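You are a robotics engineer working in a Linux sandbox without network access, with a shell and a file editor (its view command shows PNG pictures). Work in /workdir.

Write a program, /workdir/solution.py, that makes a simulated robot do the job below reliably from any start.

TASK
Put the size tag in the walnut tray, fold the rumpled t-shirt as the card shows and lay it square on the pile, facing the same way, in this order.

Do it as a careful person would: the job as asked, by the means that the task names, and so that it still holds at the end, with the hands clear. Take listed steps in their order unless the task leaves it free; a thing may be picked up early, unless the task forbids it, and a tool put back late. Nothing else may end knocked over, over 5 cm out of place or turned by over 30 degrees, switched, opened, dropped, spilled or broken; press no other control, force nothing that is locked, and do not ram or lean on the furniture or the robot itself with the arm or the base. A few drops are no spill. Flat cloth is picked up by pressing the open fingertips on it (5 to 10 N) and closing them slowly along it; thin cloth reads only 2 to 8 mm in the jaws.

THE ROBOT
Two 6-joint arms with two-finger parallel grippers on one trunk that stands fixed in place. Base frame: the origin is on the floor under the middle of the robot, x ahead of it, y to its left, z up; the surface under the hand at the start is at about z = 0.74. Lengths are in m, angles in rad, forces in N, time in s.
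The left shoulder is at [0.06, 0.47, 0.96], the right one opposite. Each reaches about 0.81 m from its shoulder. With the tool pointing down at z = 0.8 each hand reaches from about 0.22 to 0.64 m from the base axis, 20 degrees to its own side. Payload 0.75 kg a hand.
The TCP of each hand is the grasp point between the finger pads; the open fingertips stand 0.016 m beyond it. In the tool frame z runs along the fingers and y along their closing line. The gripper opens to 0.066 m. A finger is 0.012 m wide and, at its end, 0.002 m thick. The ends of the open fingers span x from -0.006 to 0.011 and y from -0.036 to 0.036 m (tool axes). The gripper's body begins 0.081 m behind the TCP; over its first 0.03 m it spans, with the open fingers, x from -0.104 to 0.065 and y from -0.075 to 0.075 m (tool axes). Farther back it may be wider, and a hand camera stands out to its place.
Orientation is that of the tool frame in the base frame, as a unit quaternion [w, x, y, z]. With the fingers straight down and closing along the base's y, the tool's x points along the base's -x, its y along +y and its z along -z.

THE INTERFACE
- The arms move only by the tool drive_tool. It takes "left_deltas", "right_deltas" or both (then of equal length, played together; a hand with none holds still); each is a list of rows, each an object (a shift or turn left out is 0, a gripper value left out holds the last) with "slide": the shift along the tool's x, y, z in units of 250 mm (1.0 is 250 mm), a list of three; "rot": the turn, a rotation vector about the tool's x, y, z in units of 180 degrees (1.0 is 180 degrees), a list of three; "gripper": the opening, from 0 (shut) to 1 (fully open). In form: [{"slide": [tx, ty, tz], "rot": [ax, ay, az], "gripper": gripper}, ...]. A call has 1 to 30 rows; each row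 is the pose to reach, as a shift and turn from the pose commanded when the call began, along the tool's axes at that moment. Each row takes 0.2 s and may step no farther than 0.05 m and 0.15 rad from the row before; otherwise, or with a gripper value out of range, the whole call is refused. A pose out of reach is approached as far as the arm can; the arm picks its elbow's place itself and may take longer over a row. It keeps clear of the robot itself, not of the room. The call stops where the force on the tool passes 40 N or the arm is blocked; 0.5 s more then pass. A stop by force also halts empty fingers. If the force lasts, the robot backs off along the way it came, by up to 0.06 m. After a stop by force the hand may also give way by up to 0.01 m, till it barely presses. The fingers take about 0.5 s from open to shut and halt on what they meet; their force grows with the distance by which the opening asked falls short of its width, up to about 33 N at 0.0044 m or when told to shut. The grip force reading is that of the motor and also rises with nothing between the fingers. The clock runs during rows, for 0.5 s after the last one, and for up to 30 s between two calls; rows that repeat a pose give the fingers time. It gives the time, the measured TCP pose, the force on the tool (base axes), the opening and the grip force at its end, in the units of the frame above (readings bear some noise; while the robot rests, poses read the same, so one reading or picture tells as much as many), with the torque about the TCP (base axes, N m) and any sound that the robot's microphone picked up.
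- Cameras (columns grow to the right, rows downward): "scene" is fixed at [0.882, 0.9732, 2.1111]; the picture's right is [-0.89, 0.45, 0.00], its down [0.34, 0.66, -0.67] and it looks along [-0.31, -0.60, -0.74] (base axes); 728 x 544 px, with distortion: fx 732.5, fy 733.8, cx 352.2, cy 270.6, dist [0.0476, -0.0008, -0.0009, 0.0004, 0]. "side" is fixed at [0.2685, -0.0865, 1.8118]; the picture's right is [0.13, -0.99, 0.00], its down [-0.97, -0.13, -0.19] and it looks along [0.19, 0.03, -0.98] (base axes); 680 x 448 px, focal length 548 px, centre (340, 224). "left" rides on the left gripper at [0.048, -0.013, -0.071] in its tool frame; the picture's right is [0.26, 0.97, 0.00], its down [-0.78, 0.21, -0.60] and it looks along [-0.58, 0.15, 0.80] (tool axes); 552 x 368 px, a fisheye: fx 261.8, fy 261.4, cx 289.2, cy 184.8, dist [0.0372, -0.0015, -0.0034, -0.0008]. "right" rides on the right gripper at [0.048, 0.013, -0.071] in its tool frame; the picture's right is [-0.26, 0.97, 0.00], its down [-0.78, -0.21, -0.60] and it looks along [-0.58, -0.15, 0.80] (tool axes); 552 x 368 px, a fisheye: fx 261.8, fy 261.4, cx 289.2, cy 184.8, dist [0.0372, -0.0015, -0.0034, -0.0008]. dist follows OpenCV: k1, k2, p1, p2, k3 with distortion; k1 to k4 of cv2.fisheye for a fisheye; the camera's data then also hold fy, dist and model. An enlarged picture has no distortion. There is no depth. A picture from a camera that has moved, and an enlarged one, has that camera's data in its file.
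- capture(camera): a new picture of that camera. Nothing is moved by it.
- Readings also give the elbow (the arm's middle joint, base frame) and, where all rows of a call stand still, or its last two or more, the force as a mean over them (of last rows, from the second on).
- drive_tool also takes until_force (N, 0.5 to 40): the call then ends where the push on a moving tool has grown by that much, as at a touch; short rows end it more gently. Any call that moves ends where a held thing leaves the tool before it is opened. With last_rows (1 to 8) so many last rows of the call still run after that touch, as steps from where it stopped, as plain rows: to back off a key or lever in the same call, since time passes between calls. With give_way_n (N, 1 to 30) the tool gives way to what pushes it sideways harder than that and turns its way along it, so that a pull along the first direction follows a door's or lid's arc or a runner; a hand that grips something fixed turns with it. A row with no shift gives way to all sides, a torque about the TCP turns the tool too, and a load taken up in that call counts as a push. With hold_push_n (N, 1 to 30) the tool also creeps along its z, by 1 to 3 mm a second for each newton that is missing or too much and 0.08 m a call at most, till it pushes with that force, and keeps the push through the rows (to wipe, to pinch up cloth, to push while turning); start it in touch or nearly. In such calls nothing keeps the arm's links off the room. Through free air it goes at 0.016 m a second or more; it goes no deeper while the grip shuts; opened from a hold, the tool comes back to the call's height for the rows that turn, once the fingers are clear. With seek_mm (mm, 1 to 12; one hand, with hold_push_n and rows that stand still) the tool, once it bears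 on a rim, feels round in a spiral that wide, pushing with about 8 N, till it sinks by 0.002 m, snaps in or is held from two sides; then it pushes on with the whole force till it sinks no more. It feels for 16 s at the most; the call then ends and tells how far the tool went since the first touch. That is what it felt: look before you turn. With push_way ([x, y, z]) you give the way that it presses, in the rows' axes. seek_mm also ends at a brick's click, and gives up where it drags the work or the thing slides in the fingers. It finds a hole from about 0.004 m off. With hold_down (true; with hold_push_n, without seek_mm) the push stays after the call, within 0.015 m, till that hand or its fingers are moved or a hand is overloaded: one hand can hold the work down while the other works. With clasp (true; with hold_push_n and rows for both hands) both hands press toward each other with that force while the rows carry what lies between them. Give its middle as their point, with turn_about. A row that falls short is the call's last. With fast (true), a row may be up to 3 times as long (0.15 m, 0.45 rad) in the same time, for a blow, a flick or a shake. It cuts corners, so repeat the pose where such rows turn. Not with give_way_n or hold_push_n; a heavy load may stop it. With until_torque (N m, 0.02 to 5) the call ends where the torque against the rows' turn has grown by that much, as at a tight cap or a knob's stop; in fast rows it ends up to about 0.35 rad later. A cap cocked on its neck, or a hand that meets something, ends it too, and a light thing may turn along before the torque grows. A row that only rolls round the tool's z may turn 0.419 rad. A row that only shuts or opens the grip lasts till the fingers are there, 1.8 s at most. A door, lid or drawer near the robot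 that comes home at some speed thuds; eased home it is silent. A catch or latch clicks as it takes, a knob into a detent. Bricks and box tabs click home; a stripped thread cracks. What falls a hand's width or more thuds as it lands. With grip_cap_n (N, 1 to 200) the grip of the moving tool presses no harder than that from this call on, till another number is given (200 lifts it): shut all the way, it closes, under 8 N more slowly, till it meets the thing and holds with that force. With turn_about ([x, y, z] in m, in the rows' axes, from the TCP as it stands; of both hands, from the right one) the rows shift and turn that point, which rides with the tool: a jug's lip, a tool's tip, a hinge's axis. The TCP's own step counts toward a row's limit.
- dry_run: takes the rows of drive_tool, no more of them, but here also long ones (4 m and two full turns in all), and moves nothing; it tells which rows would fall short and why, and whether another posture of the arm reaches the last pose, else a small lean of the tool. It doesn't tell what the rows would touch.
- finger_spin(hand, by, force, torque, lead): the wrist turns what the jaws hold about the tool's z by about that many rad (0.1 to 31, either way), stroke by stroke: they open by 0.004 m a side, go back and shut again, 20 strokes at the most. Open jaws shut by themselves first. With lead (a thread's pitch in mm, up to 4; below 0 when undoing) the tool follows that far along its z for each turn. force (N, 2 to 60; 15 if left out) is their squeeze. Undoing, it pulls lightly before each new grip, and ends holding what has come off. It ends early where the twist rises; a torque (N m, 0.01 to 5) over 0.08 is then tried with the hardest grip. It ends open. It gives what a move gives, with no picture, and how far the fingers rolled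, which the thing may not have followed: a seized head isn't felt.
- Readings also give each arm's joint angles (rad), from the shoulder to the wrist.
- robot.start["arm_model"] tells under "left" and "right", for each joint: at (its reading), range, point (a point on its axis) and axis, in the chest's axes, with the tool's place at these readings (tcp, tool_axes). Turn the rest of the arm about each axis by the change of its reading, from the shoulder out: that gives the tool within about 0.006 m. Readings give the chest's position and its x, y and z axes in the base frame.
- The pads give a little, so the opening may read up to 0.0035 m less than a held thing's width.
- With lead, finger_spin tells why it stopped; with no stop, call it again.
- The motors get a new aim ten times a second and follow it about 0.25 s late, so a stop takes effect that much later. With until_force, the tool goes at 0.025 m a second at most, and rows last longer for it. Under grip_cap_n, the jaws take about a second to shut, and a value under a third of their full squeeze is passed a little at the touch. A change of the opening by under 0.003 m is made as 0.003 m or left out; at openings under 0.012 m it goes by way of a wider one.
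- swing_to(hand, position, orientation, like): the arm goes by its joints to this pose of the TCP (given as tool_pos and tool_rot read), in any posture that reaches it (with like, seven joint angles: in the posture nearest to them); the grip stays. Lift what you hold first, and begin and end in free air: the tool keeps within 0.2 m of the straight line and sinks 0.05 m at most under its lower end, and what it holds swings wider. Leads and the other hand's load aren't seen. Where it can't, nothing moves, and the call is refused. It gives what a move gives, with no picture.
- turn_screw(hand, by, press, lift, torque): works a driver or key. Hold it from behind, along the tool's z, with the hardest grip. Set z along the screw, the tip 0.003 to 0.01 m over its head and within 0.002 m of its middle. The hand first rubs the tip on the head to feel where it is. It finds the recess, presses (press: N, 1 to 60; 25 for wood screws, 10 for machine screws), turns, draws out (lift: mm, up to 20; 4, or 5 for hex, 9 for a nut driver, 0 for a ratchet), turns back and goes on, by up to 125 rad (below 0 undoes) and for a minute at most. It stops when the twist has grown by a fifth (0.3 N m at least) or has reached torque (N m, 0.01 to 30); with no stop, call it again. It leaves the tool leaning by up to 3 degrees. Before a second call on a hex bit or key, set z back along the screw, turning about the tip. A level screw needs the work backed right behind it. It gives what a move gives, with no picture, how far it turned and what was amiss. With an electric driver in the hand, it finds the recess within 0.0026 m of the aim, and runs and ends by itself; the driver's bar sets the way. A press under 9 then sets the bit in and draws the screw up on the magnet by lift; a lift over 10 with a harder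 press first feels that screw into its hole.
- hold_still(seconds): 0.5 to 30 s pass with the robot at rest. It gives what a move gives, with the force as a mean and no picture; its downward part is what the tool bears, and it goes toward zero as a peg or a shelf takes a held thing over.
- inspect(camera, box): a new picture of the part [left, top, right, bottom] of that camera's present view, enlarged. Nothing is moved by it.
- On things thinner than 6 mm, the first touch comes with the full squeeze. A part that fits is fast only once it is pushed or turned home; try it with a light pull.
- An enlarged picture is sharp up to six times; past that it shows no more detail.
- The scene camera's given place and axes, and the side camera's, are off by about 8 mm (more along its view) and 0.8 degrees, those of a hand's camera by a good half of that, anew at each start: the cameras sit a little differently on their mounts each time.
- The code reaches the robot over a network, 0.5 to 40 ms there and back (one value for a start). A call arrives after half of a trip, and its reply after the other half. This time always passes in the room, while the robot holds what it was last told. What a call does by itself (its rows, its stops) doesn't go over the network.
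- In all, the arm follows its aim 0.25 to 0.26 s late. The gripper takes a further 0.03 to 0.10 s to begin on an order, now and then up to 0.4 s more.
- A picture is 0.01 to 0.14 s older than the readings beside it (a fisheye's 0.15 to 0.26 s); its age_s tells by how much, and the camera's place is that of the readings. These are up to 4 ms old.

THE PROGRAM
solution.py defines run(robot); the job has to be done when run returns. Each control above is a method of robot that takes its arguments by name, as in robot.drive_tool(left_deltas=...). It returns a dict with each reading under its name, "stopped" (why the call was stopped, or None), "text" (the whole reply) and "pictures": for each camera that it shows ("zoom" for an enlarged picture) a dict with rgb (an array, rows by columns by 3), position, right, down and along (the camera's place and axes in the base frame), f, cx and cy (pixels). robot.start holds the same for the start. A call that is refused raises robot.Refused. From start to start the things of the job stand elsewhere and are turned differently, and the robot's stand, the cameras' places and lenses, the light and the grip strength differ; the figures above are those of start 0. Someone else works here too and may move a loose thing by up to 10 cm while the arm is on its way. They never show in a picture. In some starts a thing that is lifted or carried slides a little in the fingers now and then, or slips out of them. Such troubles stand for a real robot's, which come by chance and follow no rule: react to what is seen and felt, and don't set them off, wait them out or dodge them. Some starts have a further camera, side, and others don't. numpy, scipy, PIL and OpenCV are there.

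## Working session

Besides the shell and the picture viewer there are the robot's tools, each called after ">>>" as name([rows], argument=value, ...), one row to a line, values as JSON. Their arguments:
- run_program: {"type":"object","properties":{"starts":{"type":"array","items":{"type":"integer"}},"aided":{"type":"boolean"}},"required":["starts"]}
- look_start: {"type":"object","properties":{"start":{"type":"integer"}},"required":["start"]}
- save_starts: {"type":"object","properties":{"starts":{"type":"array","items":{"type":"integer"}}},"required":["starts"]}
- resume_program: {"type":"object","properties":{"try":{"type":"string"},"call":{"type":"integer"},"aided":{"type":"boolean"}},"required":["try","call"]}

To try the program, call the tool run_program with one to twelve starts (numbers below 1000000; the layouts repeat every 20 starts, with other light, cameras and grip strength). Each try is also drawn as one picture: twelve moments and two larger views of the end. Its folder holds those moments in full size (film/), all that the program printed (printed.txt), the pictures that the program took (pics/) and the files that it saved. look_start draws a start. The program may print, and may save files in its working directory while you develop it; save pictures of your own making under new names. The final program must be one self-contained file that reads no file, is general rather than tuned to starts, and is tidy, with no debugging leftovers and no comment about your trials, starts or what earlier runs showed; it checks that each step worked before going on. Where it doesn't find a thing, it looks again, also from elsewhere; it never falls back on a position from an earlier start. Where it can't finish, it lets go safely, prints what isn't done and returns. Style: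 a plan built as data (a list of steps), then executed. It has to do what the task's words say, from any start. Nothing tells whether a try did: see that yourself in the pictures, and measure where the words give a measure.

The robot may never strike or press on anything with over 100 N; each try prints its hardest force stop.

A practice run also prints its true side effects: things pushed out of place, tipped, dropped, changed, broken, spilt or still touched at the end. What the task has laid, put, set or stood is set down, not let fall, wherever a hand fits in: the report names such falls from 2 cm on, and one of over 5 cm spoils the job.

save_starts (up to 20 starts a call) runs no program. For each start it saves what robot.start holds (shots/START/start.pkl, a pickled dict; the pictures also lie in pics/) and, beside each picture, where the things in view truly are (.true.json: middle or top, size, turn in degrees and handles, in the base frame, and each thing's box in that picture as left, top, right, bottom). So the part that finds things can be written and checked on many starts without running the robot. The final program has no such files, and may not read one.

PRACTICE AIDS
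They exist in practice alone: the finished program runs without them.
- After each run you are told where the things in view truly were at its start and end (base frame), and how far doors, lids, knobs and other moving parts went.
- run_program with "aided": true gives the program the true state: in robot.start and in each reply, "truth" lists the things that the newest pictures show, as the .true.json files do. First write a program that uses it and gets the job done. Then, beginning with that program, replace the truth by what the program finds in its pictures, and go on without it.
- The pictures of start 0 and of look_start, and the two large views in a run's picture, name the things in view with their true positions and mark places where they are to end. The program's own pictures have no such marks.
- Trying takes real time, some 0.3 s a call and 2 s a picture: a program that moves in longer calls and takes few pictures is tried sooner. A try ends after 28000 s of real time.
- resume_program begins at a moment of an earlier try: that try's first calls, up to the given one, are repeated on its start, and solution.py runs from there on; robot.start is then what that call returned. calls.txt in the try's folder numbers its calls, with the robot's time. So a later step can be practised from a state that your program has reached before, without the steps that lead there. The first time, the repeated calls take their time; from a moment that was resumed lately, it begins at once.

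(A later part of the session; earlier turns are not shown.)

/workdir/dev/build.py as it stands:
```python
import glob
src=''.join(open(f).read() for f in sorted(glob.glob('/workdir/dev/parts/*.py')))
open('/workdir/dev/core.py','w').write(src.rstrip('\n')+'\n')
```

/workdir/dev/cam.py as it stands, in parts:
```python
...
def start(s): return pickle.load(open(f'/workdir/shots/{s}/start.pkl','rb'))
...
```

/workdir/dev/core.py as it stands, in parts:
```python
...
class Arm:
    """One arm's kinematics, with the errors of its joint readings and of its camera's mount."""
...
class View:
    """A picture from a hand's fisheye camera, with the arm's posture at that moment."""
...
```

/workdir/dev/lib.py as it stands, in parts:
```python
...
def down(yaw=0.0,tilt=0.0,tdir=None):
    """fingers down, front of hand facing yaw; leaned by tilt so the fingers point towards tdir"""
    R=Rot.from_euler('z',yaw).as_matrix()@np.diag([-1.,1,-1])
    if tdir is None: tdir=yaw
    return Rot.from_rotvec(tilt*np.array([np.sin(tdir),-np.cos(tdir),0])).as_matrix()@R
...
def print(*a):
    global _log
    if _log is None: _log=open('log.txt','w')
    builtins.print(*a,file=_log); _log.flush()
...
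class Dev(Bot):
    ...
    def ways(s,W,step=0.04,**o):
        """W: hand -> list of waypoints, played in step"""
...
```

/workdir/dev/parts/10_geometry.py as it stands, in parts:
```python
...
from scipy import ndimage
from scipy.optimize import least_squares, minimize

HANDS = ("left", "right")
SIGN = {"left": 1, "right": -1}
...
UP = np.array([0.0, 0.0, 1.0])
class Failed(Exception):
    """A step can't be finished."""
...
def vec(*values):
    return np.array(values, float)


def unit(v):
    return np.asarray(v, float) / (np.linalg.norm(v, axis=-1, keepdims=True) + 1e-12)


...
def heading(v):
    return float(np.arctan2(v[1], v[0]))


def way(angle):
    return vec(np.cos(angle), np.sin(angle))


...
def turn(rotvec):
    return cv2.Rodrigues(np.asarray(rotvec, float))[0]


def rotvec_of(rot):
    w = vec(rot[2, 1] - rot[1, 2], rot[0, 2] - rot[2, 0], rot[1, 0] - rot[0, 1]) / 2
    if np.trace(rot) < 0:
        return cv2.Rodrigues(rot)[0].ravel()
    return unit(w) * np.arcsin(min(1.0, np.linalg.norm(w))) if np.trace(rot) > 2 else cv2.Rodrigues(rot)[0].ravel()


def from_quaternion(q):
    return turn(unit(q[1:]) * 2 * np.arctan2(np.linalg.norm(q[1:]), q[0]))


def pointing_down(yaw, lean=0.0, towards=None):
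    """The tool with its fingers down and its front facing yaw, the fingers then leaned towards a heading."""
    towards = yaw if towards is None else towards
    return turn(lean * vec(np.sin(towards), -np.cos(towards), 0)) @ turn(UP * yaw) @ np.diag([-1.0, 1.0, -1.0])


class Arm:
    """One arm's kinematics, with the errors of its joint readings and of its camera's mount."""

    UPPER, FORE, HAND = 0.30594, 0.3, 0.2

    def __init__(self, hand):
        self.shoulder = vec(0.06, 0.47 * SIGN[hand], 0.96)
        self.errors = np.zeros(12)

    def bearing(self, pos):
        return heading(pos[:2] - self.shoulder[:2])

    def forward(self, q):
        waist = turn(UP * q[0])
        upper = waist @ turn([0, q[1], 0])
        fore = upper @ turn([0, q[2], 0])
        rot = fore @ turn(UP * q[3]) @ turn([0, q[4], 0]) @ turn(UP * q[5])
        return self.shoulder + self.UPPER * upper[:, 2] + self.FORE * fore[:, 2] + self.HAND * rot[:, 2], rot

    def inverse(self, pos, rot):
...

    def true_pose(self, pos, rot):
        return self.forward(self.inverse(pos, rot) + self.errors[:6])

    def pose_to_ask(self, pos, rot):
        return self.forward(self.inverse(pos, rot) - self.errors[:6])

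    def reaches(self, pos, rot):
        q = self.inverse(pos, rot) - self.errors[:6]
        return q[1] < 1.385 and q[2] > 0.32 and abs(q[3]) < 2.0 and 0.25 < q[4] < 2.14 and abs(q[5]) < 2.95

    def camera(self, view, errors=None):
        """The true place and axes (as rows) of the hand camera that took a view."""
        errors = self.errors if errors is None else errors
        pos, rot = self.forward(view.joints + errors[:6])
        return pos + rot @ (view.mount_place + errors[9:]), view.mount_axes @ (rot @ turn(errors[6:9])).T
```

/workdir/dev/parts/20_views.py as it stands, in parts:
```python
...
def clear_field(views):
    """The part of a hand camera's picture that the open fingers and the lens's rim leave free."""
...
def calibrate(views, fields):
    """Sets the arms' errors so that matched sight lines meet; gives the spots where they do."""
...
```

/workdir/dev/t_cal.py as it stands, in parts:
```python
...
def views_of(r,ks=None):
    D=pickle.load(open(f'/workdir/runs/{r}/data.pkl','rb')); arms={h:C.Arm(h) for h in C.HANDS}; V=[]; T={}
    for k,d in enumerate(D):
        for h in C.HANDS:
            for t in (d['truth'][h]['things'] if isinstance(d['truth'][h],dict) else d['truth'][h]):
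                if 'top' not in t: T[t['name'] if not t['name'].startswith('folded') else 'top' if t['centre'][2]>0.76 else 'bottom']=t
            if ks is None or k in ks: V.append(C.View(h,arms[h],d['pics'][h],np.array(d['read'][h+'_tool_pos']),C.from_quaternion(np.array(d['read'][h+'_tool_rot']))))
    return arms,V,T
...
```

View /workdir/v/a.png

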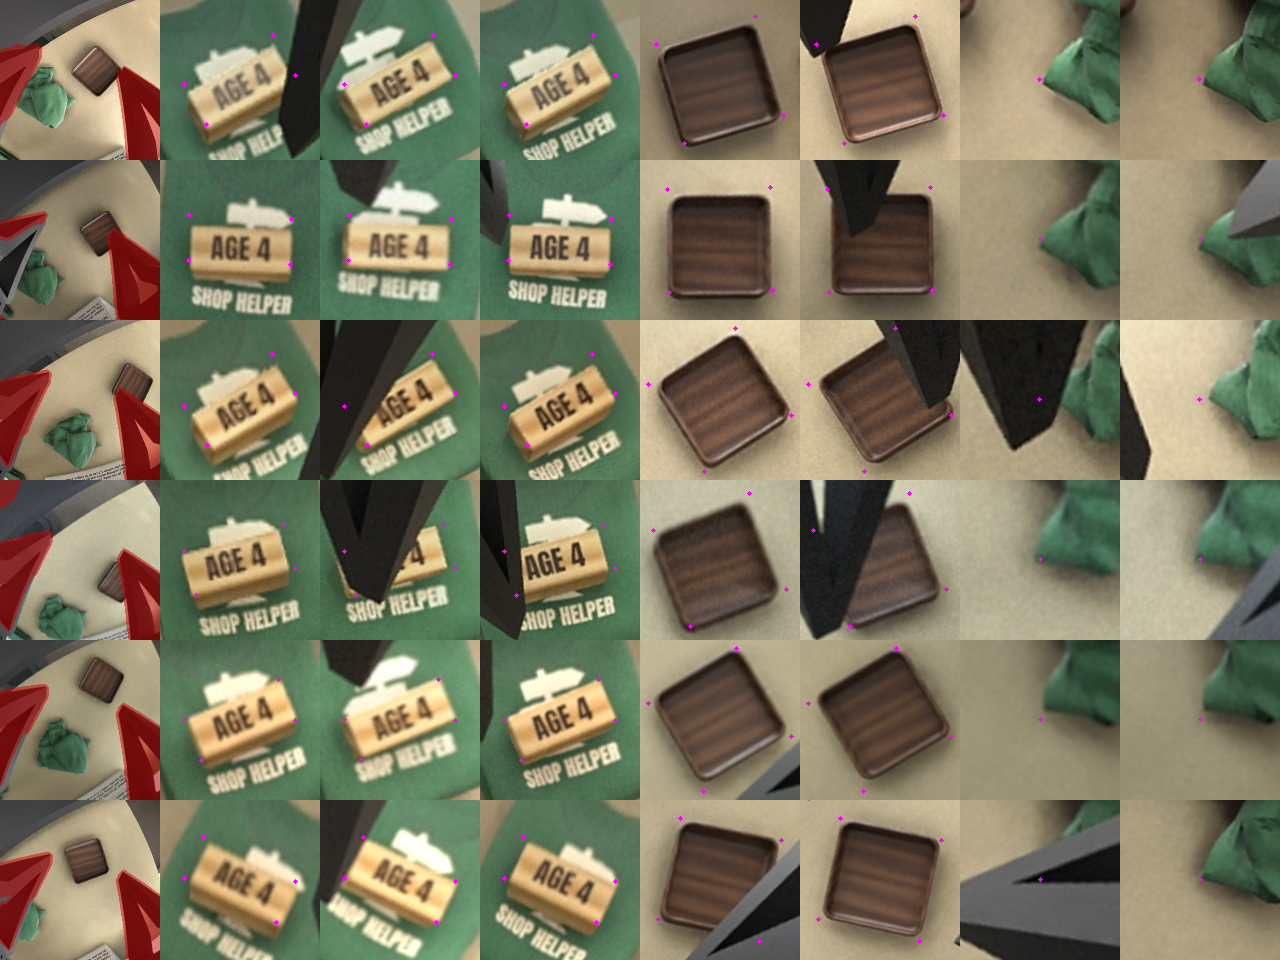

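```bash
cd /workdir/dev; cat > t_cal2.py <<'EOF'
from t_cal import *
import sys
fw=C.Arm.forward
def camera(self,view,errors=None):
    errors=self.errors if errors is None else errors
    q=view.joints; l3=0.2*np.hypot(*fw(self,q)[1][:2,2]) ; 
    if not hasattr(view,'lev'):
        p,R=fw(self,q); n=np.array([np.cos(q[0]),np.sin(q[0]),0]); le=0.3*np.sin(q[1]+q[2]); lu=0.306*np.sin(q[1]); lh=0.2*R[:,2]@n
        view.lev=np.array([0,lu+0.7*le+0.35*lh,0.7*le+0.35*lh,0,lh,0])
    pos,rot=self.forward(q+errors[:6]+view.lev*SAG)
    return pos+rot@(view.mount_place+errors[9:]),view.mount_axes@(rot@C.turn(errors[6:9])).T
C.Arm.camera=camera
mr=C.matched_rays
data={}
for r in ['011_start0','011_start6','011_start27','011_start12','011_start33','011_start18']:
    SAG=np.zeros(6); arms,V,T=views_of(r); F={h:C.clear_field([v for v in V if v.hand==h]) for h in C.HANDS}; data[r]=(arms,V,T,F,mr(V,F))
for sag in [(0,0,0),(0.01,0.01,0),(0.02,0.0,0),(0.0,0.02,0),(0,0,0.05),(0,0,-0.05)]:
    SAG=np.array([0,sag[0],sag[1],0,sag[2],0]); out=[]; E=[]
    for r,(arms,V,T,F,M) in data.items():
        C.matched_rays=lambda *a:M
        X=C.calibrate(V,F); m=np.linalg.norm(X[:,:2]-T['size tag']['centre'][:2],axis=1)<0.03; m&=X[:,2]>0.789; m2=np.linalg.norm(X[:,:2]-T['walnut tray']['centre'][:2],axis=1)<0.04
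        out.append([len(X),np.median(X[m,2])*1000-800,(np.median(X[m2,2])*1000-745) if m2.sum()>4 else np.nan]); E+=[arms[h].errors for h in C.HANDS]
    out=np.array(out); E=np.array(E); print(sag,int(out[:,0].sum()),'tag',out[:,1].round(1),'tray',out[:,2].round(1),'mean q',np.degrees(E[:,:9].mean(0)).round(2),(E[:,9:].mean(0)*1000).round(1))
EOF
time python3 t_cal2.py
```

```text
(0, 0, 0) 29458 tag [-4.6 -3.1 -6.1 -2.  -0.4 -3.5] tray [-1.1 -4.8 -2.2 -2.  -3.4 -1.6] mean q [-0.07  0.25  0.05 -0.47 -0.41 -0.81 -0.1   0.21 -0.04] [0.1 1.  0.4]
(0.01, 0.01, 0) 29387 tag [-3.7 -2.1 -4.9 -1.1  0.6 -2.5] tray [-0.5 -3.5 -0.2 -0.6 -1.8 -0. ] mean q [-0.05 -0.4   0.32 -0.48 -0.54 -0.8  -0.08  0.32 -0.05] [-0.7  1.1  0.6]
(0.02, 0.0, 0) 29281 tag [-0.6  0.4 -2.2  1.5  3.5  0.1] tray [ nan -0.3  3.2  2.6  1.7  3.3] mean q [-0.02 -1.09  0.73 -0.49 -0.51 -0.81 -0.06  0.39 -0.05] [-1.1  1.2 -0.4]
(0.0, 0.02, 0) 29408 tag [-6.4 -4.6 -7.6 -3.8 -2.1 -5.2] tray [-3.  -6.6 -4.  -3.3 -5.7 -3.5] mean q [-0.07  0.28 -0.1  -0.46 -0.56 -0.8  -0.1   0.25 -0.05] [-0.2  0.9  1.5]
(0, 0, 0.05) 29148 tag [-9.7 -7.2 -9.8 -6.5 -5.6 -8.1] tray [ -7.5  -9.7  -7.5  -6.6 -10.8  -6.7] mean q [-0.09  0.41 -0.15 -0.44 -0.44 -0.78 -0.11  0.47 -0.05] [-1.3  0.8  4.8]
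(0, 0, -0.05) 29514 tag [ 0.9  1.  -1.4  2.6  4.9  1.3] tray [8.1 0.5 3.3 4.  3.4 3.7] mean q [-0.05  0.08  0.23 -0.49 -0.37 -0.83 -0.08 -0.05 -0.04] [ 1.6  1.1 -3.8]
real	5m29.152s
user	6m31.105s
sys	0m3.630s
```

```bash
cd /workdir/dev/parts; python3 - <<'EOF'
s=open('10_geometry.py').read()
a=s.index('def rotvec_of'); b=s.index('def from_quaternion')
s=s[:a]+'''def rotvec_of(rot):
    return Rotation.from_matrix(rot).as_rotvec()


'''+s[b:]
a=s.index('def from_quaternion'); b=s.index('class Arm')
s=s[:a]+'''def from_quaternion(q):
    return Rotation.from_quat(np.roll(q, -1)).as_matrix()


def pose_at(xy, z, yaw, lean=(0.0, 0.0)):
    """A tool pose as six numbers: place, the heading of the hand's front, and the fingers' lean from straight down."""
    return vec(xy[0], xy[1], z, yaw, lean[0], lean[1])


def frame_of(pose):
    return pose[:3], turn([pose[5], -pose[4], 0]) @ turn(UP * pose[3]) @ np.diag([-1.0, 1.0, -1.0])


def pose_of(pos, rot):
    lean = unit(rot[:2, 2]) * np.arccos(np.clip(-rot[2, 2], -1, 1))
    return pose_at(pos, pos[2], heading(-turn([-lean[1], lean[0], 0]) @ rot[:, 0]), lean)


def shifted(pose, by):
    return pose + np.r_[by, np.zeros(6 - len(by))]


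'''+s[b:]
s=s.replace('from scipy.optimize import least_squares, minimize\n','from scipy.optimize import least_squares, minimize\nfrom scipy.spatial.transform import Rotation\n')
a=s.index('    def true_pose'); b=s.index('    def camera')
s=s[:a]+'''    def true_pose(self, pos, rot):
        return pose_of(*self.forward(self.inverse(pos, rot) + self.errors[:6]))

    def frame_to_ask(self, pose):
        return self.forward(self.inverse(*frame_of(pose)) - self.errors[:6])

    def reaches(self, pose):
        q = self.inverse(*frame_of(pose)) - self.errors[:6]
        return q[1] < 1.385 and q[2] > 0.32 and abs(q[3]) < 2.0 and 0.25 < q[4] < 2.14 and abs(q[5]) < 2.95

    def eased(self, pose, towards=None):
        """The pose with the least further lean that brings it within reach, or None."""
        lean = np.r_[np.zeros(4), way(self.bearing(pose) if towards is None else towards)]
        for extra in sorted(np.arange(-1.2, 1.5, 0.02), key=abs):
            if self.reaches(pose + extra * lean):
                return pose + extra * lean
        return None

'''+s[b:]
open('10_geometry.py','w').write(s)
EOF
cat > 40_body.py <<'EOF'
# ---------------------------------------------------------------- moving


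class Body:
    """Moves both hands through true poses and takes their pictures."""

    def __init__(self, robot):
        self.robot, self.state = robot, robot.start
        self.arms = {hand: Arm(hand) for hand in HANDS}
        self.asked = {hand: self.reading(hand) for hand in HANDS}

    def reading(self, hand):
        return np.array(self.state[hand + "_tool_pos"], float), from_quaternion(self.state[hand + "_tool_rot"])

    def pose(self, hand):
        return self.arms[hand].true_pose(*self.reading(hand))

    def aim(self, hand):
        return self.arms[hand].true_pose(*self.asked[hand])

    def opening(self, hand):
        return self.state[hand + "_opening"]

    def view(self, hand):
        self.state = self.robot.capture(camera=hand)
        return View(hand, self.arms[hand], self.state["pictures"][hand], *self.reading(hand))

    def move(self, ways, grip=None, step=0.045, rest=0):
        """Takes each hand through its poses, all in step. False if the robot stopped on the way."""
        rows = {hand: [self.aim(hand)] for hand in ways}
        last = {hand: rows[hand][0] for hand in ways}
        for goals in zip(*ways.values()):
            spans = {hand: goal - last[hand] for hand, goal in zip(ways, goals)}
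            for part in self._parts(spans.values(), step):
                eased = {hand: self._eased(hand, last[hand] + part * span) for hand, span in spans.items()}
                hops = {hand: eased[hand] - rows[hand][-1] for hand in ways}
                parts = self._parts(hops.values(), 0.047, 0.14)
                for hand in ways:
                    rows[hand] += [rows[hand][-1] + p * hops[hand] for p in parts]
            last = dict(zip(ways, goals))
        frames = {hand: [self.arms[hand].frame_to_ask(row) for row in rows[hand][1:]] for hand in ways}
        frames = {hand: path + path[-1:] * rest for hand, path in frames.items()}
        count = len(next(iter(frames.values())))
        return all(self._drive({h: path[i : i + 30] for h, path in frames.items()}, grip) for i in range(0, count, 30))

    def set_grip(self, hands, grip):
        return self._drive({hand: [self.asked[hand]] for hand in hands}, grip)

    def _eased(self, hand, pose):
        eased = self.arms[hand].eased(pose)
        if eased is None:
            raise Failed(f"the {hand} hand can't reach {np.round(pose[:3], 2)}")
        return eased

    @staticmethod
    def _parts(spans, step, swing=0.13):
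        count = max(max(np.linalg.norm(s[:3]) / step, (abs(s[3]) + np.linalg.norm(s[4:])) / swing) for s in spans)
        count = max(1, int(np.ceil(count)))
        return np.arange(1, count + 1) / count

    def _drive(self, frames, grip):
        calls = {}
        for hand, path in frames.items():
            pos, rot = self.asked[hand]
            rows = [{"slide": (rot.T @ (p - pos) / 0.25).tolist(), "rot": (rotvec_of(rot.T @ r) / np.pi).tolist()} for p, r in path]
            calls[hand + "_deltas"] = rows if grip is None else [dict(row, gripper=float(grip)) for row in rows]
        self.state = self.robot.drive_tool(**calls)
        for hand, path in frames.items():
            astray = np.linalg.norm(self.reading(hand)[0] - path[-1][0]) > 0.035
            self.asked[hand] = self.reading(hand) if self.state["stopped"] or astray else path[-1]
        return not self.state["stopped"]


def mirrored(hand, x, y, z, yaw, lean, middle=0.0):
    """A pose given for the left hand, or its mirror image about y = middle for the right one."""
    s = SIGN[hand]
    return pose_at((x, middle + s * y), z, s * yaw, lean * way(s * yaw))


SURVEY = [
    (0.28, 0.14, 1.03, -0.4, -0.15),
    (0.40, 0.15, 1.08, -0.9, 0.0),
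    (0.52, 0.14, 1.02, -0.5, 0.45),
    (0.40, 0.17, 0.95, -1.2, 0.1),
    (0.46, 0.30, 1.03, -0.9, 0.0),
    (0.44, 0.44, 1.08, 0.0, -0.05),
    (0.33, 0.36, 0.96, 0.3, 0.0),
    (0.26, 0.44, 1.08, -0.1, -0.25),
    (0.30, 0.28, 1.10, -0.7, -0.35),
]


EOF
cd ..; python3 build.py; cat > devkit.py <<'EOF'
import os, builtins, pickle, time, numpy as np
import core as C
from core import *
np.set_printoptions(precision=4,suppress=True,linewidth=220)
_log=None
def log(*a):
    global _log
    if _log is None: _log=open('log.txt','w')
    builtins.print(*a,file=_log); _log.flush()
def startno(): return int(os.getcwd().split('start')[-1].split('_')[0])
def things(tr):
    T={}
    for t in (tr['things'] if isinstance(tr,dict) else tr or []):
        if 'top' in t: continue
        n=t['name']; T['shirt' if n.startswith('rumpled') else ('top' if t['centre'][2]>0.76 else 'bottom') if n.startswith('folded') else n]=t
    return T
class Spy:
    """wraps the robot: keeps the newest truth and logs stops"""
    def __init__(s,r): s.r=r; s.start=r.start; s.Refused=r.Refused; s.T=things(r.start.get('truth'))
    def __getattr__(s,n):
        f=getattr(s.r,n)
        def g(**k):
            o=f(**k); s.T.update(things(o.get('truth')))
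            if o.get('stopped'): log('  STOPPED',n,o['clock'],o['stopped'])
            if n=='drive_tool':
                extra=[l for l in o['text'].split('\n') if l and not l.startswith(('left_','right_','chest','clock','left joints','right joints','stopped','stops so far','truth'))]
                if extra: log('  note',o['clock'],str(extra)[:300])
            return o
        return g
def save(name,obj): pickle.dump(obj,open(name+'.pkl','wb'))
EOF
cat > ../solution.py <<'EOF'
import sys; sys.path.insert(0,'/workdir/dev')
from devkit import *
def run(robot):
    r=Spy(robot); b=Body(r); V=[]; T0=time.time()
    for row in SURVEY:
        b.move({h:[mirrored(h,*row)] for h in HANDS},grip=1,rest=1)
        V+=[b.view(h) for h in HANDS]
    save('survey',(V,r.T)); log('end',time.time()-T0,b.state['clock'])
EOF
python3 - <<'EOF'
import sys; sys.path.insert(0,'/workdir/dev')
from core import *
for row in SURVEY:
    a=Arm('left'); p=mirrored('left',*row); print(a.reaches(p),np.round(a.eased(p)-p,2),np.round(pose_of(*frame_of(p))-p,6).any(), np.round(a.forward(a.inverse(*frame_of(p)))[0]-p[:3],5))
EOF
```

```text
True [ 0.  0.  0.  0.  0. -0.] False [ 0. -0. -0.]
True [ 0.  0.  0.  0.  0. -0.] False [ 0.  0. -0.]
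True [ 0.  0.  0.  0.  0. -0.] False [ 0. -0. -0.]
True [ 0.  0.  0.  0.  0. -0.] False [-0. -0.  0.]
True [ 0.  0.  0.  0.  0. -0.] False [0. 0. 0.]
True [ 0.  0.  0.  0.  0. -0.] False [ 0. -0. -0.]
True [ 0.  0.  0.  0.  0. -0.] False [-0.  0.  0.]
True [ 0.  0.  0.  0.  0. -0.] False [0. 0. 0.]
True [ 0.  0.  0.  0.  0. -0.] False [0. 0. 0.]
```

>>> run_program(starts=[20,21,22,23,24,25,26,27,28,29], aided=true)

```text
start 20: the program crashed; ended at 2 s after 2 calls; force stops 0; side effects: none; picture: runs/012_start20/film.png
truly, at the start (base frame, m): size tag middle [0.476, -0.416, 0.791], turned -61.0 degrees; walnut tray top [0.371, 0.249, 0.745], turned -74.0 degrees; rumpled green t-shirt middle [0.363, 0.039, 0.773], its own corners (two of the hem, then the upper outer ends) [[0.317, -0.043, 0.742], [0.282, 0.13, 0.745], [0.353, 0.107, 0.741], [0.368, 0.018, 0.741]], the middle of its top edge [0.375, 0.106, 0.742], 18% lying open; walnut tray middle [0.371, 0.249, 0.751], turned -74.0 degrees; folded green t-shirt middle [0.501, -0.411, 0.771], turned -66.0 degrees; folded green t-shirt middle [0.508, -0.404, 0.75], turned -68.0 degrees
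truly, at the end (base frame, m): size tag middle [0.476, -0.416, 0.791], turned -61.0 degrees; walnut tray top [0.371, 0.249, 0.745], turned -74.0 degrees; rumpled green t-shirt middle [0.363, 0.039, 0.773], its own corners (two of the hem, then the upper outer ends) [[0.317, -0.043, 0.742], [0.282, 0.13, 0.745], [0.353, 0.107, 0.741], [0.368, 0.018, 0.741]], the middle of its top edge [0.375, 0.106, 0.742], 18% lying open; walnut tray middle [0.371, 0.249, 0.751], turned -74.0 degrees; folded green t-shirt middle [0.501, -0.411, 0.771], turned -66.0 degrees; folded green t-shirt middle [0.508, -0.404, 0.75], turned -68.0 degrees
Traceback (most recent call last):
  File "solution.py", line 7, in run
    V+=[b.view(h) for h in HANDS]
        ~~~~~~^^^
  File "/workdir/dev/core.py", line 258, in view
    return View(hand, self.arms[hand], self.state["pictures"][hand], *self.reading(hand))
                                                                      ~~~~~~~~~~~~^^^^^^
  File "/workdir/dev/core.py", line 245, in reading
    return np.array(self.state[hand + "_tool_pos"], float), from_quaternion(self.state[hand + "_tool_rot"])
                    ~~~~~~~~~~^^^^^^^^^^^^^^^^^^^^
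KeyError: 'left_tool_pos'

start 21: the program crashed; ended at 2 s after 2 calls; force stops 0; side effects: none; picture: runs/012_start21/film.png
truly, at the start (base frame, m): size tag middle [0.428, -0.279, 0.791], turned -91.0 degrees; walnut tray top [0.458, 0.407, 0.745], turned -74.0 degrees; rumpled green t-shirt middle [0.498, 0.158, 0.773], its own corners (two of the hem, then the upper outer ends) [[0.445, 0.079, 0.742], [0.424, 0.255, 0.745], [0.493, 0.226, 0.741], [0.501, 0.136, 0.741]], the middle of its top edge [0.515, 0.223, 0.742], 18% lying open; folded green t-shirt middle [0.452, -0.287, 0.771], turned -95.0 degrees; folded green t-shirt middle [0.462, -0.289, 0.75], turned -98.0 degrees; walnut tray middle [0.458, 0.407, 0.751], turned -74.0 degrees
truly, at the end (base frame, m): size tag middle [0.428, -0.279, 0.791], turned -91.0 degrees; walnut tray top [0.458, 0.407, 0.745], turned -74.0 degrees; rumpled green t-shirt middle [0.498, 0.158, 0.773], its own corners (two of the hem, then the upper outer ends) [[0.445, 0.079, 0.742], [0.424, 0.255, 0.745], [0.493, 0.226, 0.741], [0.501, 0.136, 0.741]], the middle of its top edge [0.515, 0.223, 0.742], 18% lying open; folded green t-shirt middle [0.452, -0.287, 0.771], turned -95.0 degrees; folded green t-shirt middle [0.462, -0.289, 0.75], turned -98.0 degrees; walnut tray middle [0.458, 0.407, 0.751], turned -74.0 degrees
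Traceback (most recent call last):
  File "solution.py", line 7, in run
    V+=[b.view(h) for h in HANDS]
        ~~~~~~^^^
  File "/workdir/dev/core.py", line 258, in view
    return View(hand, self.arms[hand], self.state["pictures"][hand], *self.reading(hand))
                                                                      ~~~~~~~~~~~~^^^^^^
  File "/workdir/dev/core.py", line 245, in reading
    return np.array(self.state[hand + "_tool_pos"], float), from_quaternion(self.state[hand + "_tool_rot"])
                    ~~~~~~~~~~^^^^^^^^^^^^^^^^^^^^
KeyError: 'left_tool_pos'

start 22: the program crashed; ended at 2 s after 2 calls; force stops 0; side effects: none; picture: runs/012_start22/film.png
truly, at the start (base frame, m): size tag middle [0.398, -0.316, 0.791], turned -54.0 degrees; walnut tray top [0.437, 0.401, 0.745], turned -106.0 degrees; rumpled green t-shirt middle [0.441, 0.088, 0.773], its own corners (two of the hem, then the upper outer ends) [[0.366, 0.03, 0.742], [0.401, 0.203, 0.745], [0.457, 0.155, 0.741], [0.437, 0.067, 0.741]], the middle of its top edge [0.477, 0.145, 0.742], 18% lying open; folded green t-shirt middle [0.421, -0.307, 0.771], turned -59.0 degrees; folded green t-shirt middle [0.427, -0.302, 0.75], turned -61.0 degrees; walnut tray middle [0.437, 0.401, 0.751], turned -106.0 degrees
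truly, at the end (base frame, m): size tag middle [0.398, -0.316, 0.791], turned -54.0 degrees; walnut tray top [0.437, 0.401, 0.745], turned -106.0 degrees; rumpled green t-shirt middle [0.441, 0.088, 0.773], its own corners (two of the hem, then the upper outer ends) [[0.366, 0.03, 0.742], [0.401, 0.203, 0.745], [0.457, 0.155, 0.741], [0.437, 0.067, 0.741]], the middle of its top edge [0.477, 0.145, 0.742], 18% lying open; folded green t-shirt middle [0.421, -0.307, 0.771], turned -59.0 degrees; folded green t-shirt middle [0.427, -0.302, 0.75], turned -61.0 degrees; walnut tray middle [0.437, 0.401, 0.751], turned -106.0 degrees
Traceback (most recent call last):
  File "solution.py", line 7, in run
    V+=[b.view(h) for h in HANDS]
        ~~~~~~^^^
  File "/workdir/dev/core.py", line 258, in view
    return View(hand, self.arms[hand], self.state["pictures"][hand], *self.reading(hand))
                                                                      ~~~~~~~~~~~~^^^^^^
  File "/workdir/dev/core.py", line 245, in reading
    return np.array(self.state[hand + "_tool_pos"], float), from_quaternion(self.state[hand + "_tool_rot"])
                    ~~~~~~~~~~^^^^^^^^^^^^^^^^^^^^
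KeyError: 'left_tool_pos'

start 23: the program crashed; ended at 2 s after 2 calls; force stops 0; side effects: none; picture: runs/012_start23/film.png
truly, at the start (base frame, m): size tag middle [0.389, -0.249, 0.791], turned -108.0 degrees; walnut tray top [0.353, 0.361, 0.745], turned -57.0 degrees; rumpled green t-shirt middle [0.364, 0.058, 0.773], its own corners (two of the hem, then the upper outer ends) [[0.318, -0.024, 0.742], [0.283, 0.149, 0.745], [0.354, 0.126, 0.741], [0.369, 0.037, 0.741]], the middle of its top edge [0.377, 0.124, 0.742], 18% lying open; folded green t-shirt middle [0.409, -0.263, 0.771], turned -113.0 degrees; folded green t-shirt middle [0.419, -0.259, 0.75], turned -115.0 degrees; walnut tray middle [0.353, 0.361, 0.751], turned -57.0 degrees; folding card middle [0.748, -0.122, 0.873], turned -111.0 degrees
truly, at the end (base frame, m): size tag middle [0.389, -0.249, 0.791], turned -108.0 degrees; walnut tray top [0.353, 0.361, 0.745], turned -57.0 degrees; rumpled green t-shirt middle [0.364, 0.058, 0.773], its own corners (two of the hem, then the upper outer ends) [[0.318, -0.024, 0.742], [0.283, 0.149, 0.745], [0.354, 0.126, 0.741], [0.369, 0.037, 0.741]], the middle of its top edge [0.377, 0.124, 0.742], 18% lying open; folded green t-shirt middle [0.409, -0.263, 0.771], turned -113.0 degrees; folded green t-shirt middle [0.419, -0.259, 0.75], turned -115.0 degrees; walnut tray middle [0.353, 0.361, 0.751], turned -57.0 degrees
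Traceback (most recent call last):
  File "solution.py", line 7, in run
    V+=[b.view(h) for h in HANDS]
        ~~~~~~^^^
  File "/workdir/dev/core.py", line 258, in view
    return View(hand, self.arms[hand], self.state["pictures"][hand], *self.reading(hand))
                                                                      ~~~~~~~~~~~~^^^^^^
  File "/workdir/dev/core.py", line 245, in reading
    return np.array(self.state[hand + "_tool_pos"], float), from_quaternion(self.state[hand + "_tool_rot"])
                    ~~~~~~~~~~^^^^^^^^^^^^^^^^^^^^
KeyError: 'left_tool_pos'

start 24: the program crashed; ended at 3 s after 2 calls; force stops 0; side effects: none; picture: runs/012_start24/film.png
truly, at the start (base frame, m): size tag middle [0.543, -0.336, 0.791], turned -91.0 degrees; walnut tray top [0.498, 0.335, 0.745], turned -127.0 degrees; rumpled green t-shirt middle [0.562, 0.096, 0.773], its own corners (two of the hem, then the upper outer ends) [[0.5, 0.025, 0.742], [0.501, 0.202, 0.745], [0.566, 0.165, 0.741], [0.562, 0.075, 0.741]], the middle of its top edge [0.587, 0.159, 0.742], 19% lying open; walnut tray middle [0.498, 0.335, 0.751], turned -127.0 degrees
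truly, at the end (base frame, m): size tag middle [0.543, -0.336, 0.791], turned -91.0 degrees; walnut tray top [0.498, 0.335, 0.745], turned -127.0 degrees; rumpled green t-shirt middle [0.562, 0.096, 0.773], its own corners (two of the hem, then the upper outer ends) [[0.5, 0.025, 0.742], [0.501, 0.202, 0.745], [0.566, 0.165, 0.741], [0.562, 0.075, 0.741]], the middle of its top edge [0.587, 0.159, 0.742], 19% lying open; walnut tray middle [0.498, 0.335, 0.751], turned -127.0 degrees; folded green t-shirt middle [0.567, -0.344, 0.771], turned -95.0 degrees; folded green t-shirt middle [0.577, -0.346, 0.75], turned -98.0 degrees
Traceback (most recent call last):
  File "solution.py", line 7, in run
    V+=[b.view(h) for h in HANDS]
        ~~~~~~^^^
  File "/workdir/dev/core.py", line 258, in view
    return View(hand, self.arms[hand], self.state["pictures"][hand], *self.reading(hand))
                                                                      ~~~~~~~~~~~~^^^^^^
  File "/workdir/dev/core.py", line 245, in reading
    return np.array(self.state[hand + "_tool_pos"], float), from_quaternion(self.state[hand + "_tool_rot"])
                    ~~~~~~~~~~^^^^^^^^^^^^^^^^^^^^
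KeyError: 'left_tool_pos'

start 25: the program crashed; ended at 2 s after 2 calls; force stops 0; side effects: none; picture: runs/012_start25/film.png
truly, at the start (base frame, m): size tag middle [0.429, -0.423, 0.791], turned -105.0 degrees; walnut tray top [0.339, 0.183, 0.745], turned -120.0 degrees; rumpled green t-shirt middle [0.489, -0.126, 0.773], its own corners (two of the hem, then the upper outer ends) [[0.433, -0.202, 0.742], [0.42, -0.026, 0.745], [0.488, -0.057, 0.741], [0.491, -0.147, 0.741]], the middle of its top edge [0.509, -0.062, 0.742], 18% lying open; walnut tray middle [0.339, 0.183, 0.751], turned -120.0 degrees; folded green t-shirt middle [0.45, -0.436, 0.771], turned -109.0 degrees; folded green t-shirt middle [0.46, -0.434, 0.75], turned -112.0 degrees
truly, at the end (base frame, m): size tag middle [0.429, -0.423, 0.791], turned -105.0 degrees; walnut tray top [0.339, 0.183, 0.745], turned -120.0 degrees; rumpled green t-shirt middle [0.489, -0.126, 0.773], its own corners (two of the hem, then the upper outer ends) [[0.433, -0.202, 0.742], [0.42, -0.026, 0.745], [0.488, -0.057, 0.741], [0.491, -0.147, 0.741]], the middle of its top edge [0.509, -0.062, 0.742], 18% lying open; walnut tray middle [0.339, 0.183, 0.751], turned -120.0 degrees; folded green t-shirt middle [0.45, -0.436, 0.771], turned -109.0 degrees; folded green t-shirt middle [0.46, -0.434, 0.75], turned -112.0 degrees
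Traceback (most recent call last):
  File "solution.py", line 7, in run
    V+=[b.view(h) for h in HANDS]
        ~~~~~~^^^
  File "/workdir/dev/core.py", line 258, in view
    return View(hand, self.arms[hand], self.state["pictures"][hand], *self.reading(hand))
                                                                      ~~~~~~~~~~~~^^^^^^
  File "/workdir/dev/core.py", line 245, in reading
    return np.array(self.state[hand + "_tool_pos"], float), from_quaternion(self.state[hand + "_tool_rot"])
                    ~~~~~~~~~~^^^^^^^^^^^^^^^^^^^^
KeyError: 'left_tool_pos'

start 26: the program crashed; ended at 2 s after 2 calls; force stops 0; side effects: none; picture: runs/012_start26/film.png
truly, at the start (base frame, m): size tag middle [0.363, -0.355, 0.791], turned -92.0 degrees; walnut tray top [0.411, 0.28, 0.745], turned -89.0 degrees; rumpled green t-shirt middle [0.414, -0.029, 0.773], its own corners (two of the hem, then the upper outer ends) [[0.36, -0.107, 0.742], [0.342, 0.069, 0.745], [0.41, 0.039, 0.741], [0.416, -0.051, 0.741]], the middle of its top edge [0.432, 0.035, 0.742], 19% lying open; folded green t-shirt middle [0.387, -0.363, 0.771], turned -96.0 degrees; folded green t-shirt middle [0.397, -0.366, 0.75], turned -99.0 degrees; walnut tray middle [0.411, 0.28, 0.751], turned -89.0 degrees
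truly, at the end (base frame, m): size tag middle [0.363, -0.355, 0.791], turned -92.0 degrees; walnut tray top [0.411, 0.28, 0.745], turned -89.0 degrees; rumpled green t-shirt middle [0.414, -0.029, 0.773], its own corners (two of the hem, then the upper outer ends) [[0.36, -0.107, 0.742], [0.342, 0.069, 0.745], [0.41, 0.039, 0.741], [0.416, -0.051, 0.741]], the middle of its top edge [0.432, 0.035, 0.742], 19% lying open; walnut tray middle [0.411, 0.28, 0.751], turned -89.0 degrees; folded green t-shirt middle [0.387, -0.363, 0.771], turned -96.0 degrees; folded green t-shirt middle [0.397, -0.366, 0.75], turned -99.0 degrees
Traceback (most recent call last):
  File "solution.py", line 7, in run
    V+=[b.view(h) for h in HANDS]
        ~~~~~~^^^
  File "/workdir/dev/core.py", line 258, in view
    return View(hand, self.arms[hand], self.state["pictures"][hand], *self.reading(hand))
                                                                      ~~~~~~~~~~~~^^^^^^
  File "/workdir/dev/core.py", line 245, in reading
    return np.array(self.state[hand + "_tool_pos"], float), from_quaternion(self.state[hand + "_tool_rot"])
                    ~~~~~~~~~~^^^^^^^^^^^^^^^^^^^^
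KeyError: 'left_tool_pos'

start 27: the program crashed; ended at 2 s after 2 calls; force stops 0; side effects: none; picture: runs/012_start27/film.png
truly, at the start (base frame, m): size tag middle [0.484, -0.407, 0.791], turned -59.0 degrees; walnut tray top [0.416, 0.365, 0.745], turned -57.0 degrees; rumpled green t-shirt middle [0.49, 0.068, 0.773], its own corners (two of the hem, then the upper outer ends) [[0.425, -0.001, 0.742], [0.433, 0.175, 0.745], [0.496, 0.136, 0.741], [0.489, 0.046, 0.741]], the middle of its top edge [0.518, 0.129, 0.742], 18% lying open; folded green t-shirt middle [0.509, -0.4, 0.771], turned -63.0 degrees; folded green t-shirt middle [0.515, -0.396, 0.75], turned -66.0 degrees; walnut tray middle [0.416, 0.365, 0.751], turned -57.0 degrees; folding card middle [0.745, 0.013, 0.873], turned -102.0 degrees
truly, at the end (base frame, m): size tag middle [0.484, -0.407, 0.791], turned -59.0 degrees; walnut tray top [0.416, 0.365, 0.745], turned -57.0 degrees; rumpled green t-shirt middle [0.49, 0.068, 0.773], its own corners (two of the hem, then the upper outer ends) [[0.425, -0.001, 0.742], [0.433, 0.175, 0.745], [0.496, 0.136, 0.741], [0.489, 0.046, 0.741]], the middle of its top edge [0.518, 0.129, 0.742], 18% lying open; walnut tray middle [0.416, 0.365, 0.751], turned -57.0 degrees; folded green t-shirt middle [0.509, -0.4, 0.771], turned -63.0 degrees; folded green t-shirt middle [0.515, -0.396, 0.75], turned -66.0 degrees
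Traceback (most recent call last):
  File "solution.py", line 7, in run
    V+=[b.view(h) for h in HANDS]
        ~~~~~~^^^
  File "/workdir/dev/core.py", line 258, in view
    return View(hand, self.arms[hand], self.state["pictures"][hand], *self.reading(hand))
                                                                      ~~~~~~~~~~~~^^^^^^
  File "/workdir/dev/core.py", line 245, in reading
    return np.array(self.state[hand + "_tool_pos"], float), from_quaternion(self.state[hand + "_tool_rot"])
                    ~~~~~~~~~~^^^^^^^^^^^^^^^^^^^^
KeyError: 'left_tool_pos'

start 28: the program crashed; ended at 2 s after 2 calls; force stops 0; side effects: none; picture: runs/012_start28/film.png
truly, at the start (base frame, m): size tag middle [0.501, -0.35, 0.791], turned -86.0 degrees; walnut tray top [0.351, 0.353, 0.745], turned -79.0 degrees; rumpled green t-shirt middle [0.443, 0.085, 0.773], its own corners (two of the hem, then the upper outer ends) [[0.364, 0.033, 0.742], [0.412, 0.203, 0.745], [0.465, 0.15, 0.741], [0.437, 0.065, 0.741]], the middle of its top edge [0.484, 0.139, 0.742], 18% lying open; walnut tray middle [0.351, 0.353, 0.751], turned -79.0 degrees; folded green t-shirt middle [0.526, -0.356, 0.771], turned -91.0 degrees; folded green t-shirt middle [0.536, -0.354, 0.75], turned -94.0 degrees
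truly, at the end (base frame, m): size tag middle [0.501, -0.35, 0.791], turned -86.0 degrees; walnut tray top [0.351, 0.353, 0.745], turned -79.0 degrees; rumpled green t-shirt middle [0.443, 0.085, 0.773], its own corners (two of the hem, then the upper outer ends) [[0.364, 0.033, 0.742], [0.412, 0.203, 0.745], [0.465, 0.15, 0.741], [0.437, 0.065, 0.741]], the middle of its top edge [0.484, 0.139, 0.742], 18% lying open; walnut tray middle [0.351, 0.353, 0.751], turned -79.0 degrees; folded green t-shirt middle [0.526, -0.356, 0.771], turned -91.0 degrees; folded green t-shirt middle [0.536, -0.354, 0.75], turned -94.0 degrees
Traceback (most recent call last):
  File "solution.py", line 7, in run
    V+=[b.view(h) for h in HANDS]
        ~~~~~~^^^
  File "/workdir/dev/core.py", line 258, in view
    return View(hand, self.arms[hand], self.state["pictures"][hand], *self.reading(hand))
                                                                      ~~~~~~~~~~~~^^^^^^
  File "/workdir/dev/core.py", line 245, in reading
    return np.array(self.state[hand + "_tool_pos"], float), from_quaternion(self.state[hand + "_tool_rot"])
                    ~~~~~~~~~~^^^^^^^^^^^^^^^^^^^^
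KeyError: 'left_tool_pos'

start 29: the program crashed; ended at 2 s after 2 calls; force stops 0; side effects: none; picture: runs/012_start29/film.png
truly, at the start (base frame, m): size tag middle [0.524, -0.396, 0.791], turned -105.0 degrees; walnut tray top [0.559, 0.411, 0.745], turned -56.0 degrees; rumpled green t-shirt middle [0.578, 0.055, 0.773], its own corners (two of the hem, then the upper outer ends) [[0.523, -0.022, 0.742], [0.508, 0.155, 0.745], [0.576, 0.124, 0.741], [0.58, 0.034, 0.741]], the middle of its top edge [0.598, 0.12, 0.742], 18% lying open; walnut tray middle [0.559, 0.411, 0.751], turned -56.0 degrees; folded green t-shirt middle [0.546, -0.409, 0.771], turned -110.0 degrees; folded green t-shirt middle [0.555, -0.406, 0.75], turned -113.0 degrees
truly, at the end (base frame, m): size tag middle [0.524, -0.396, 0.791], turned -105.0 degrees; walnut tray top [0.559, 0.411, 0.745], turned -56.0 degrees; rumpled green t-shirt middle [0.578, 0.055, 0.773], its own corners (two of the hem, then the upper outer ends) [[0.523, -0.022, 0.742], [0.508, 0.155, 0.745], [0.576, 0.124, 0.741], [0.58, 0.034, 0.741]], the middle of its top edge [0.598, 0.12, 0.742], 18% lying open
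Traceback (most recent call last):
  File "solution.py", line 7, in run
    V+=[b.view(h) for h in HANDS]
        ~~~~~~^^^
  File "/workdir/dev/core.py", line 258, in view
    return View(hand, self.arms[hand], self.state["pictures"][hand], *self.reading(hand))
                                                                      ~~~~~~~~~~~~^^^^^^
  File "/workdir/dev/core.py", line 245, in reading
    return np.array(self.state[hand + "_tool_pos"], float), from_quaternion(self.state[hand + "_tool_rot"])
                    ~~~~~~~~~~^^^^^^^^^^^^^^^^^^^^
KeyError: 'left_tool_pos'
```

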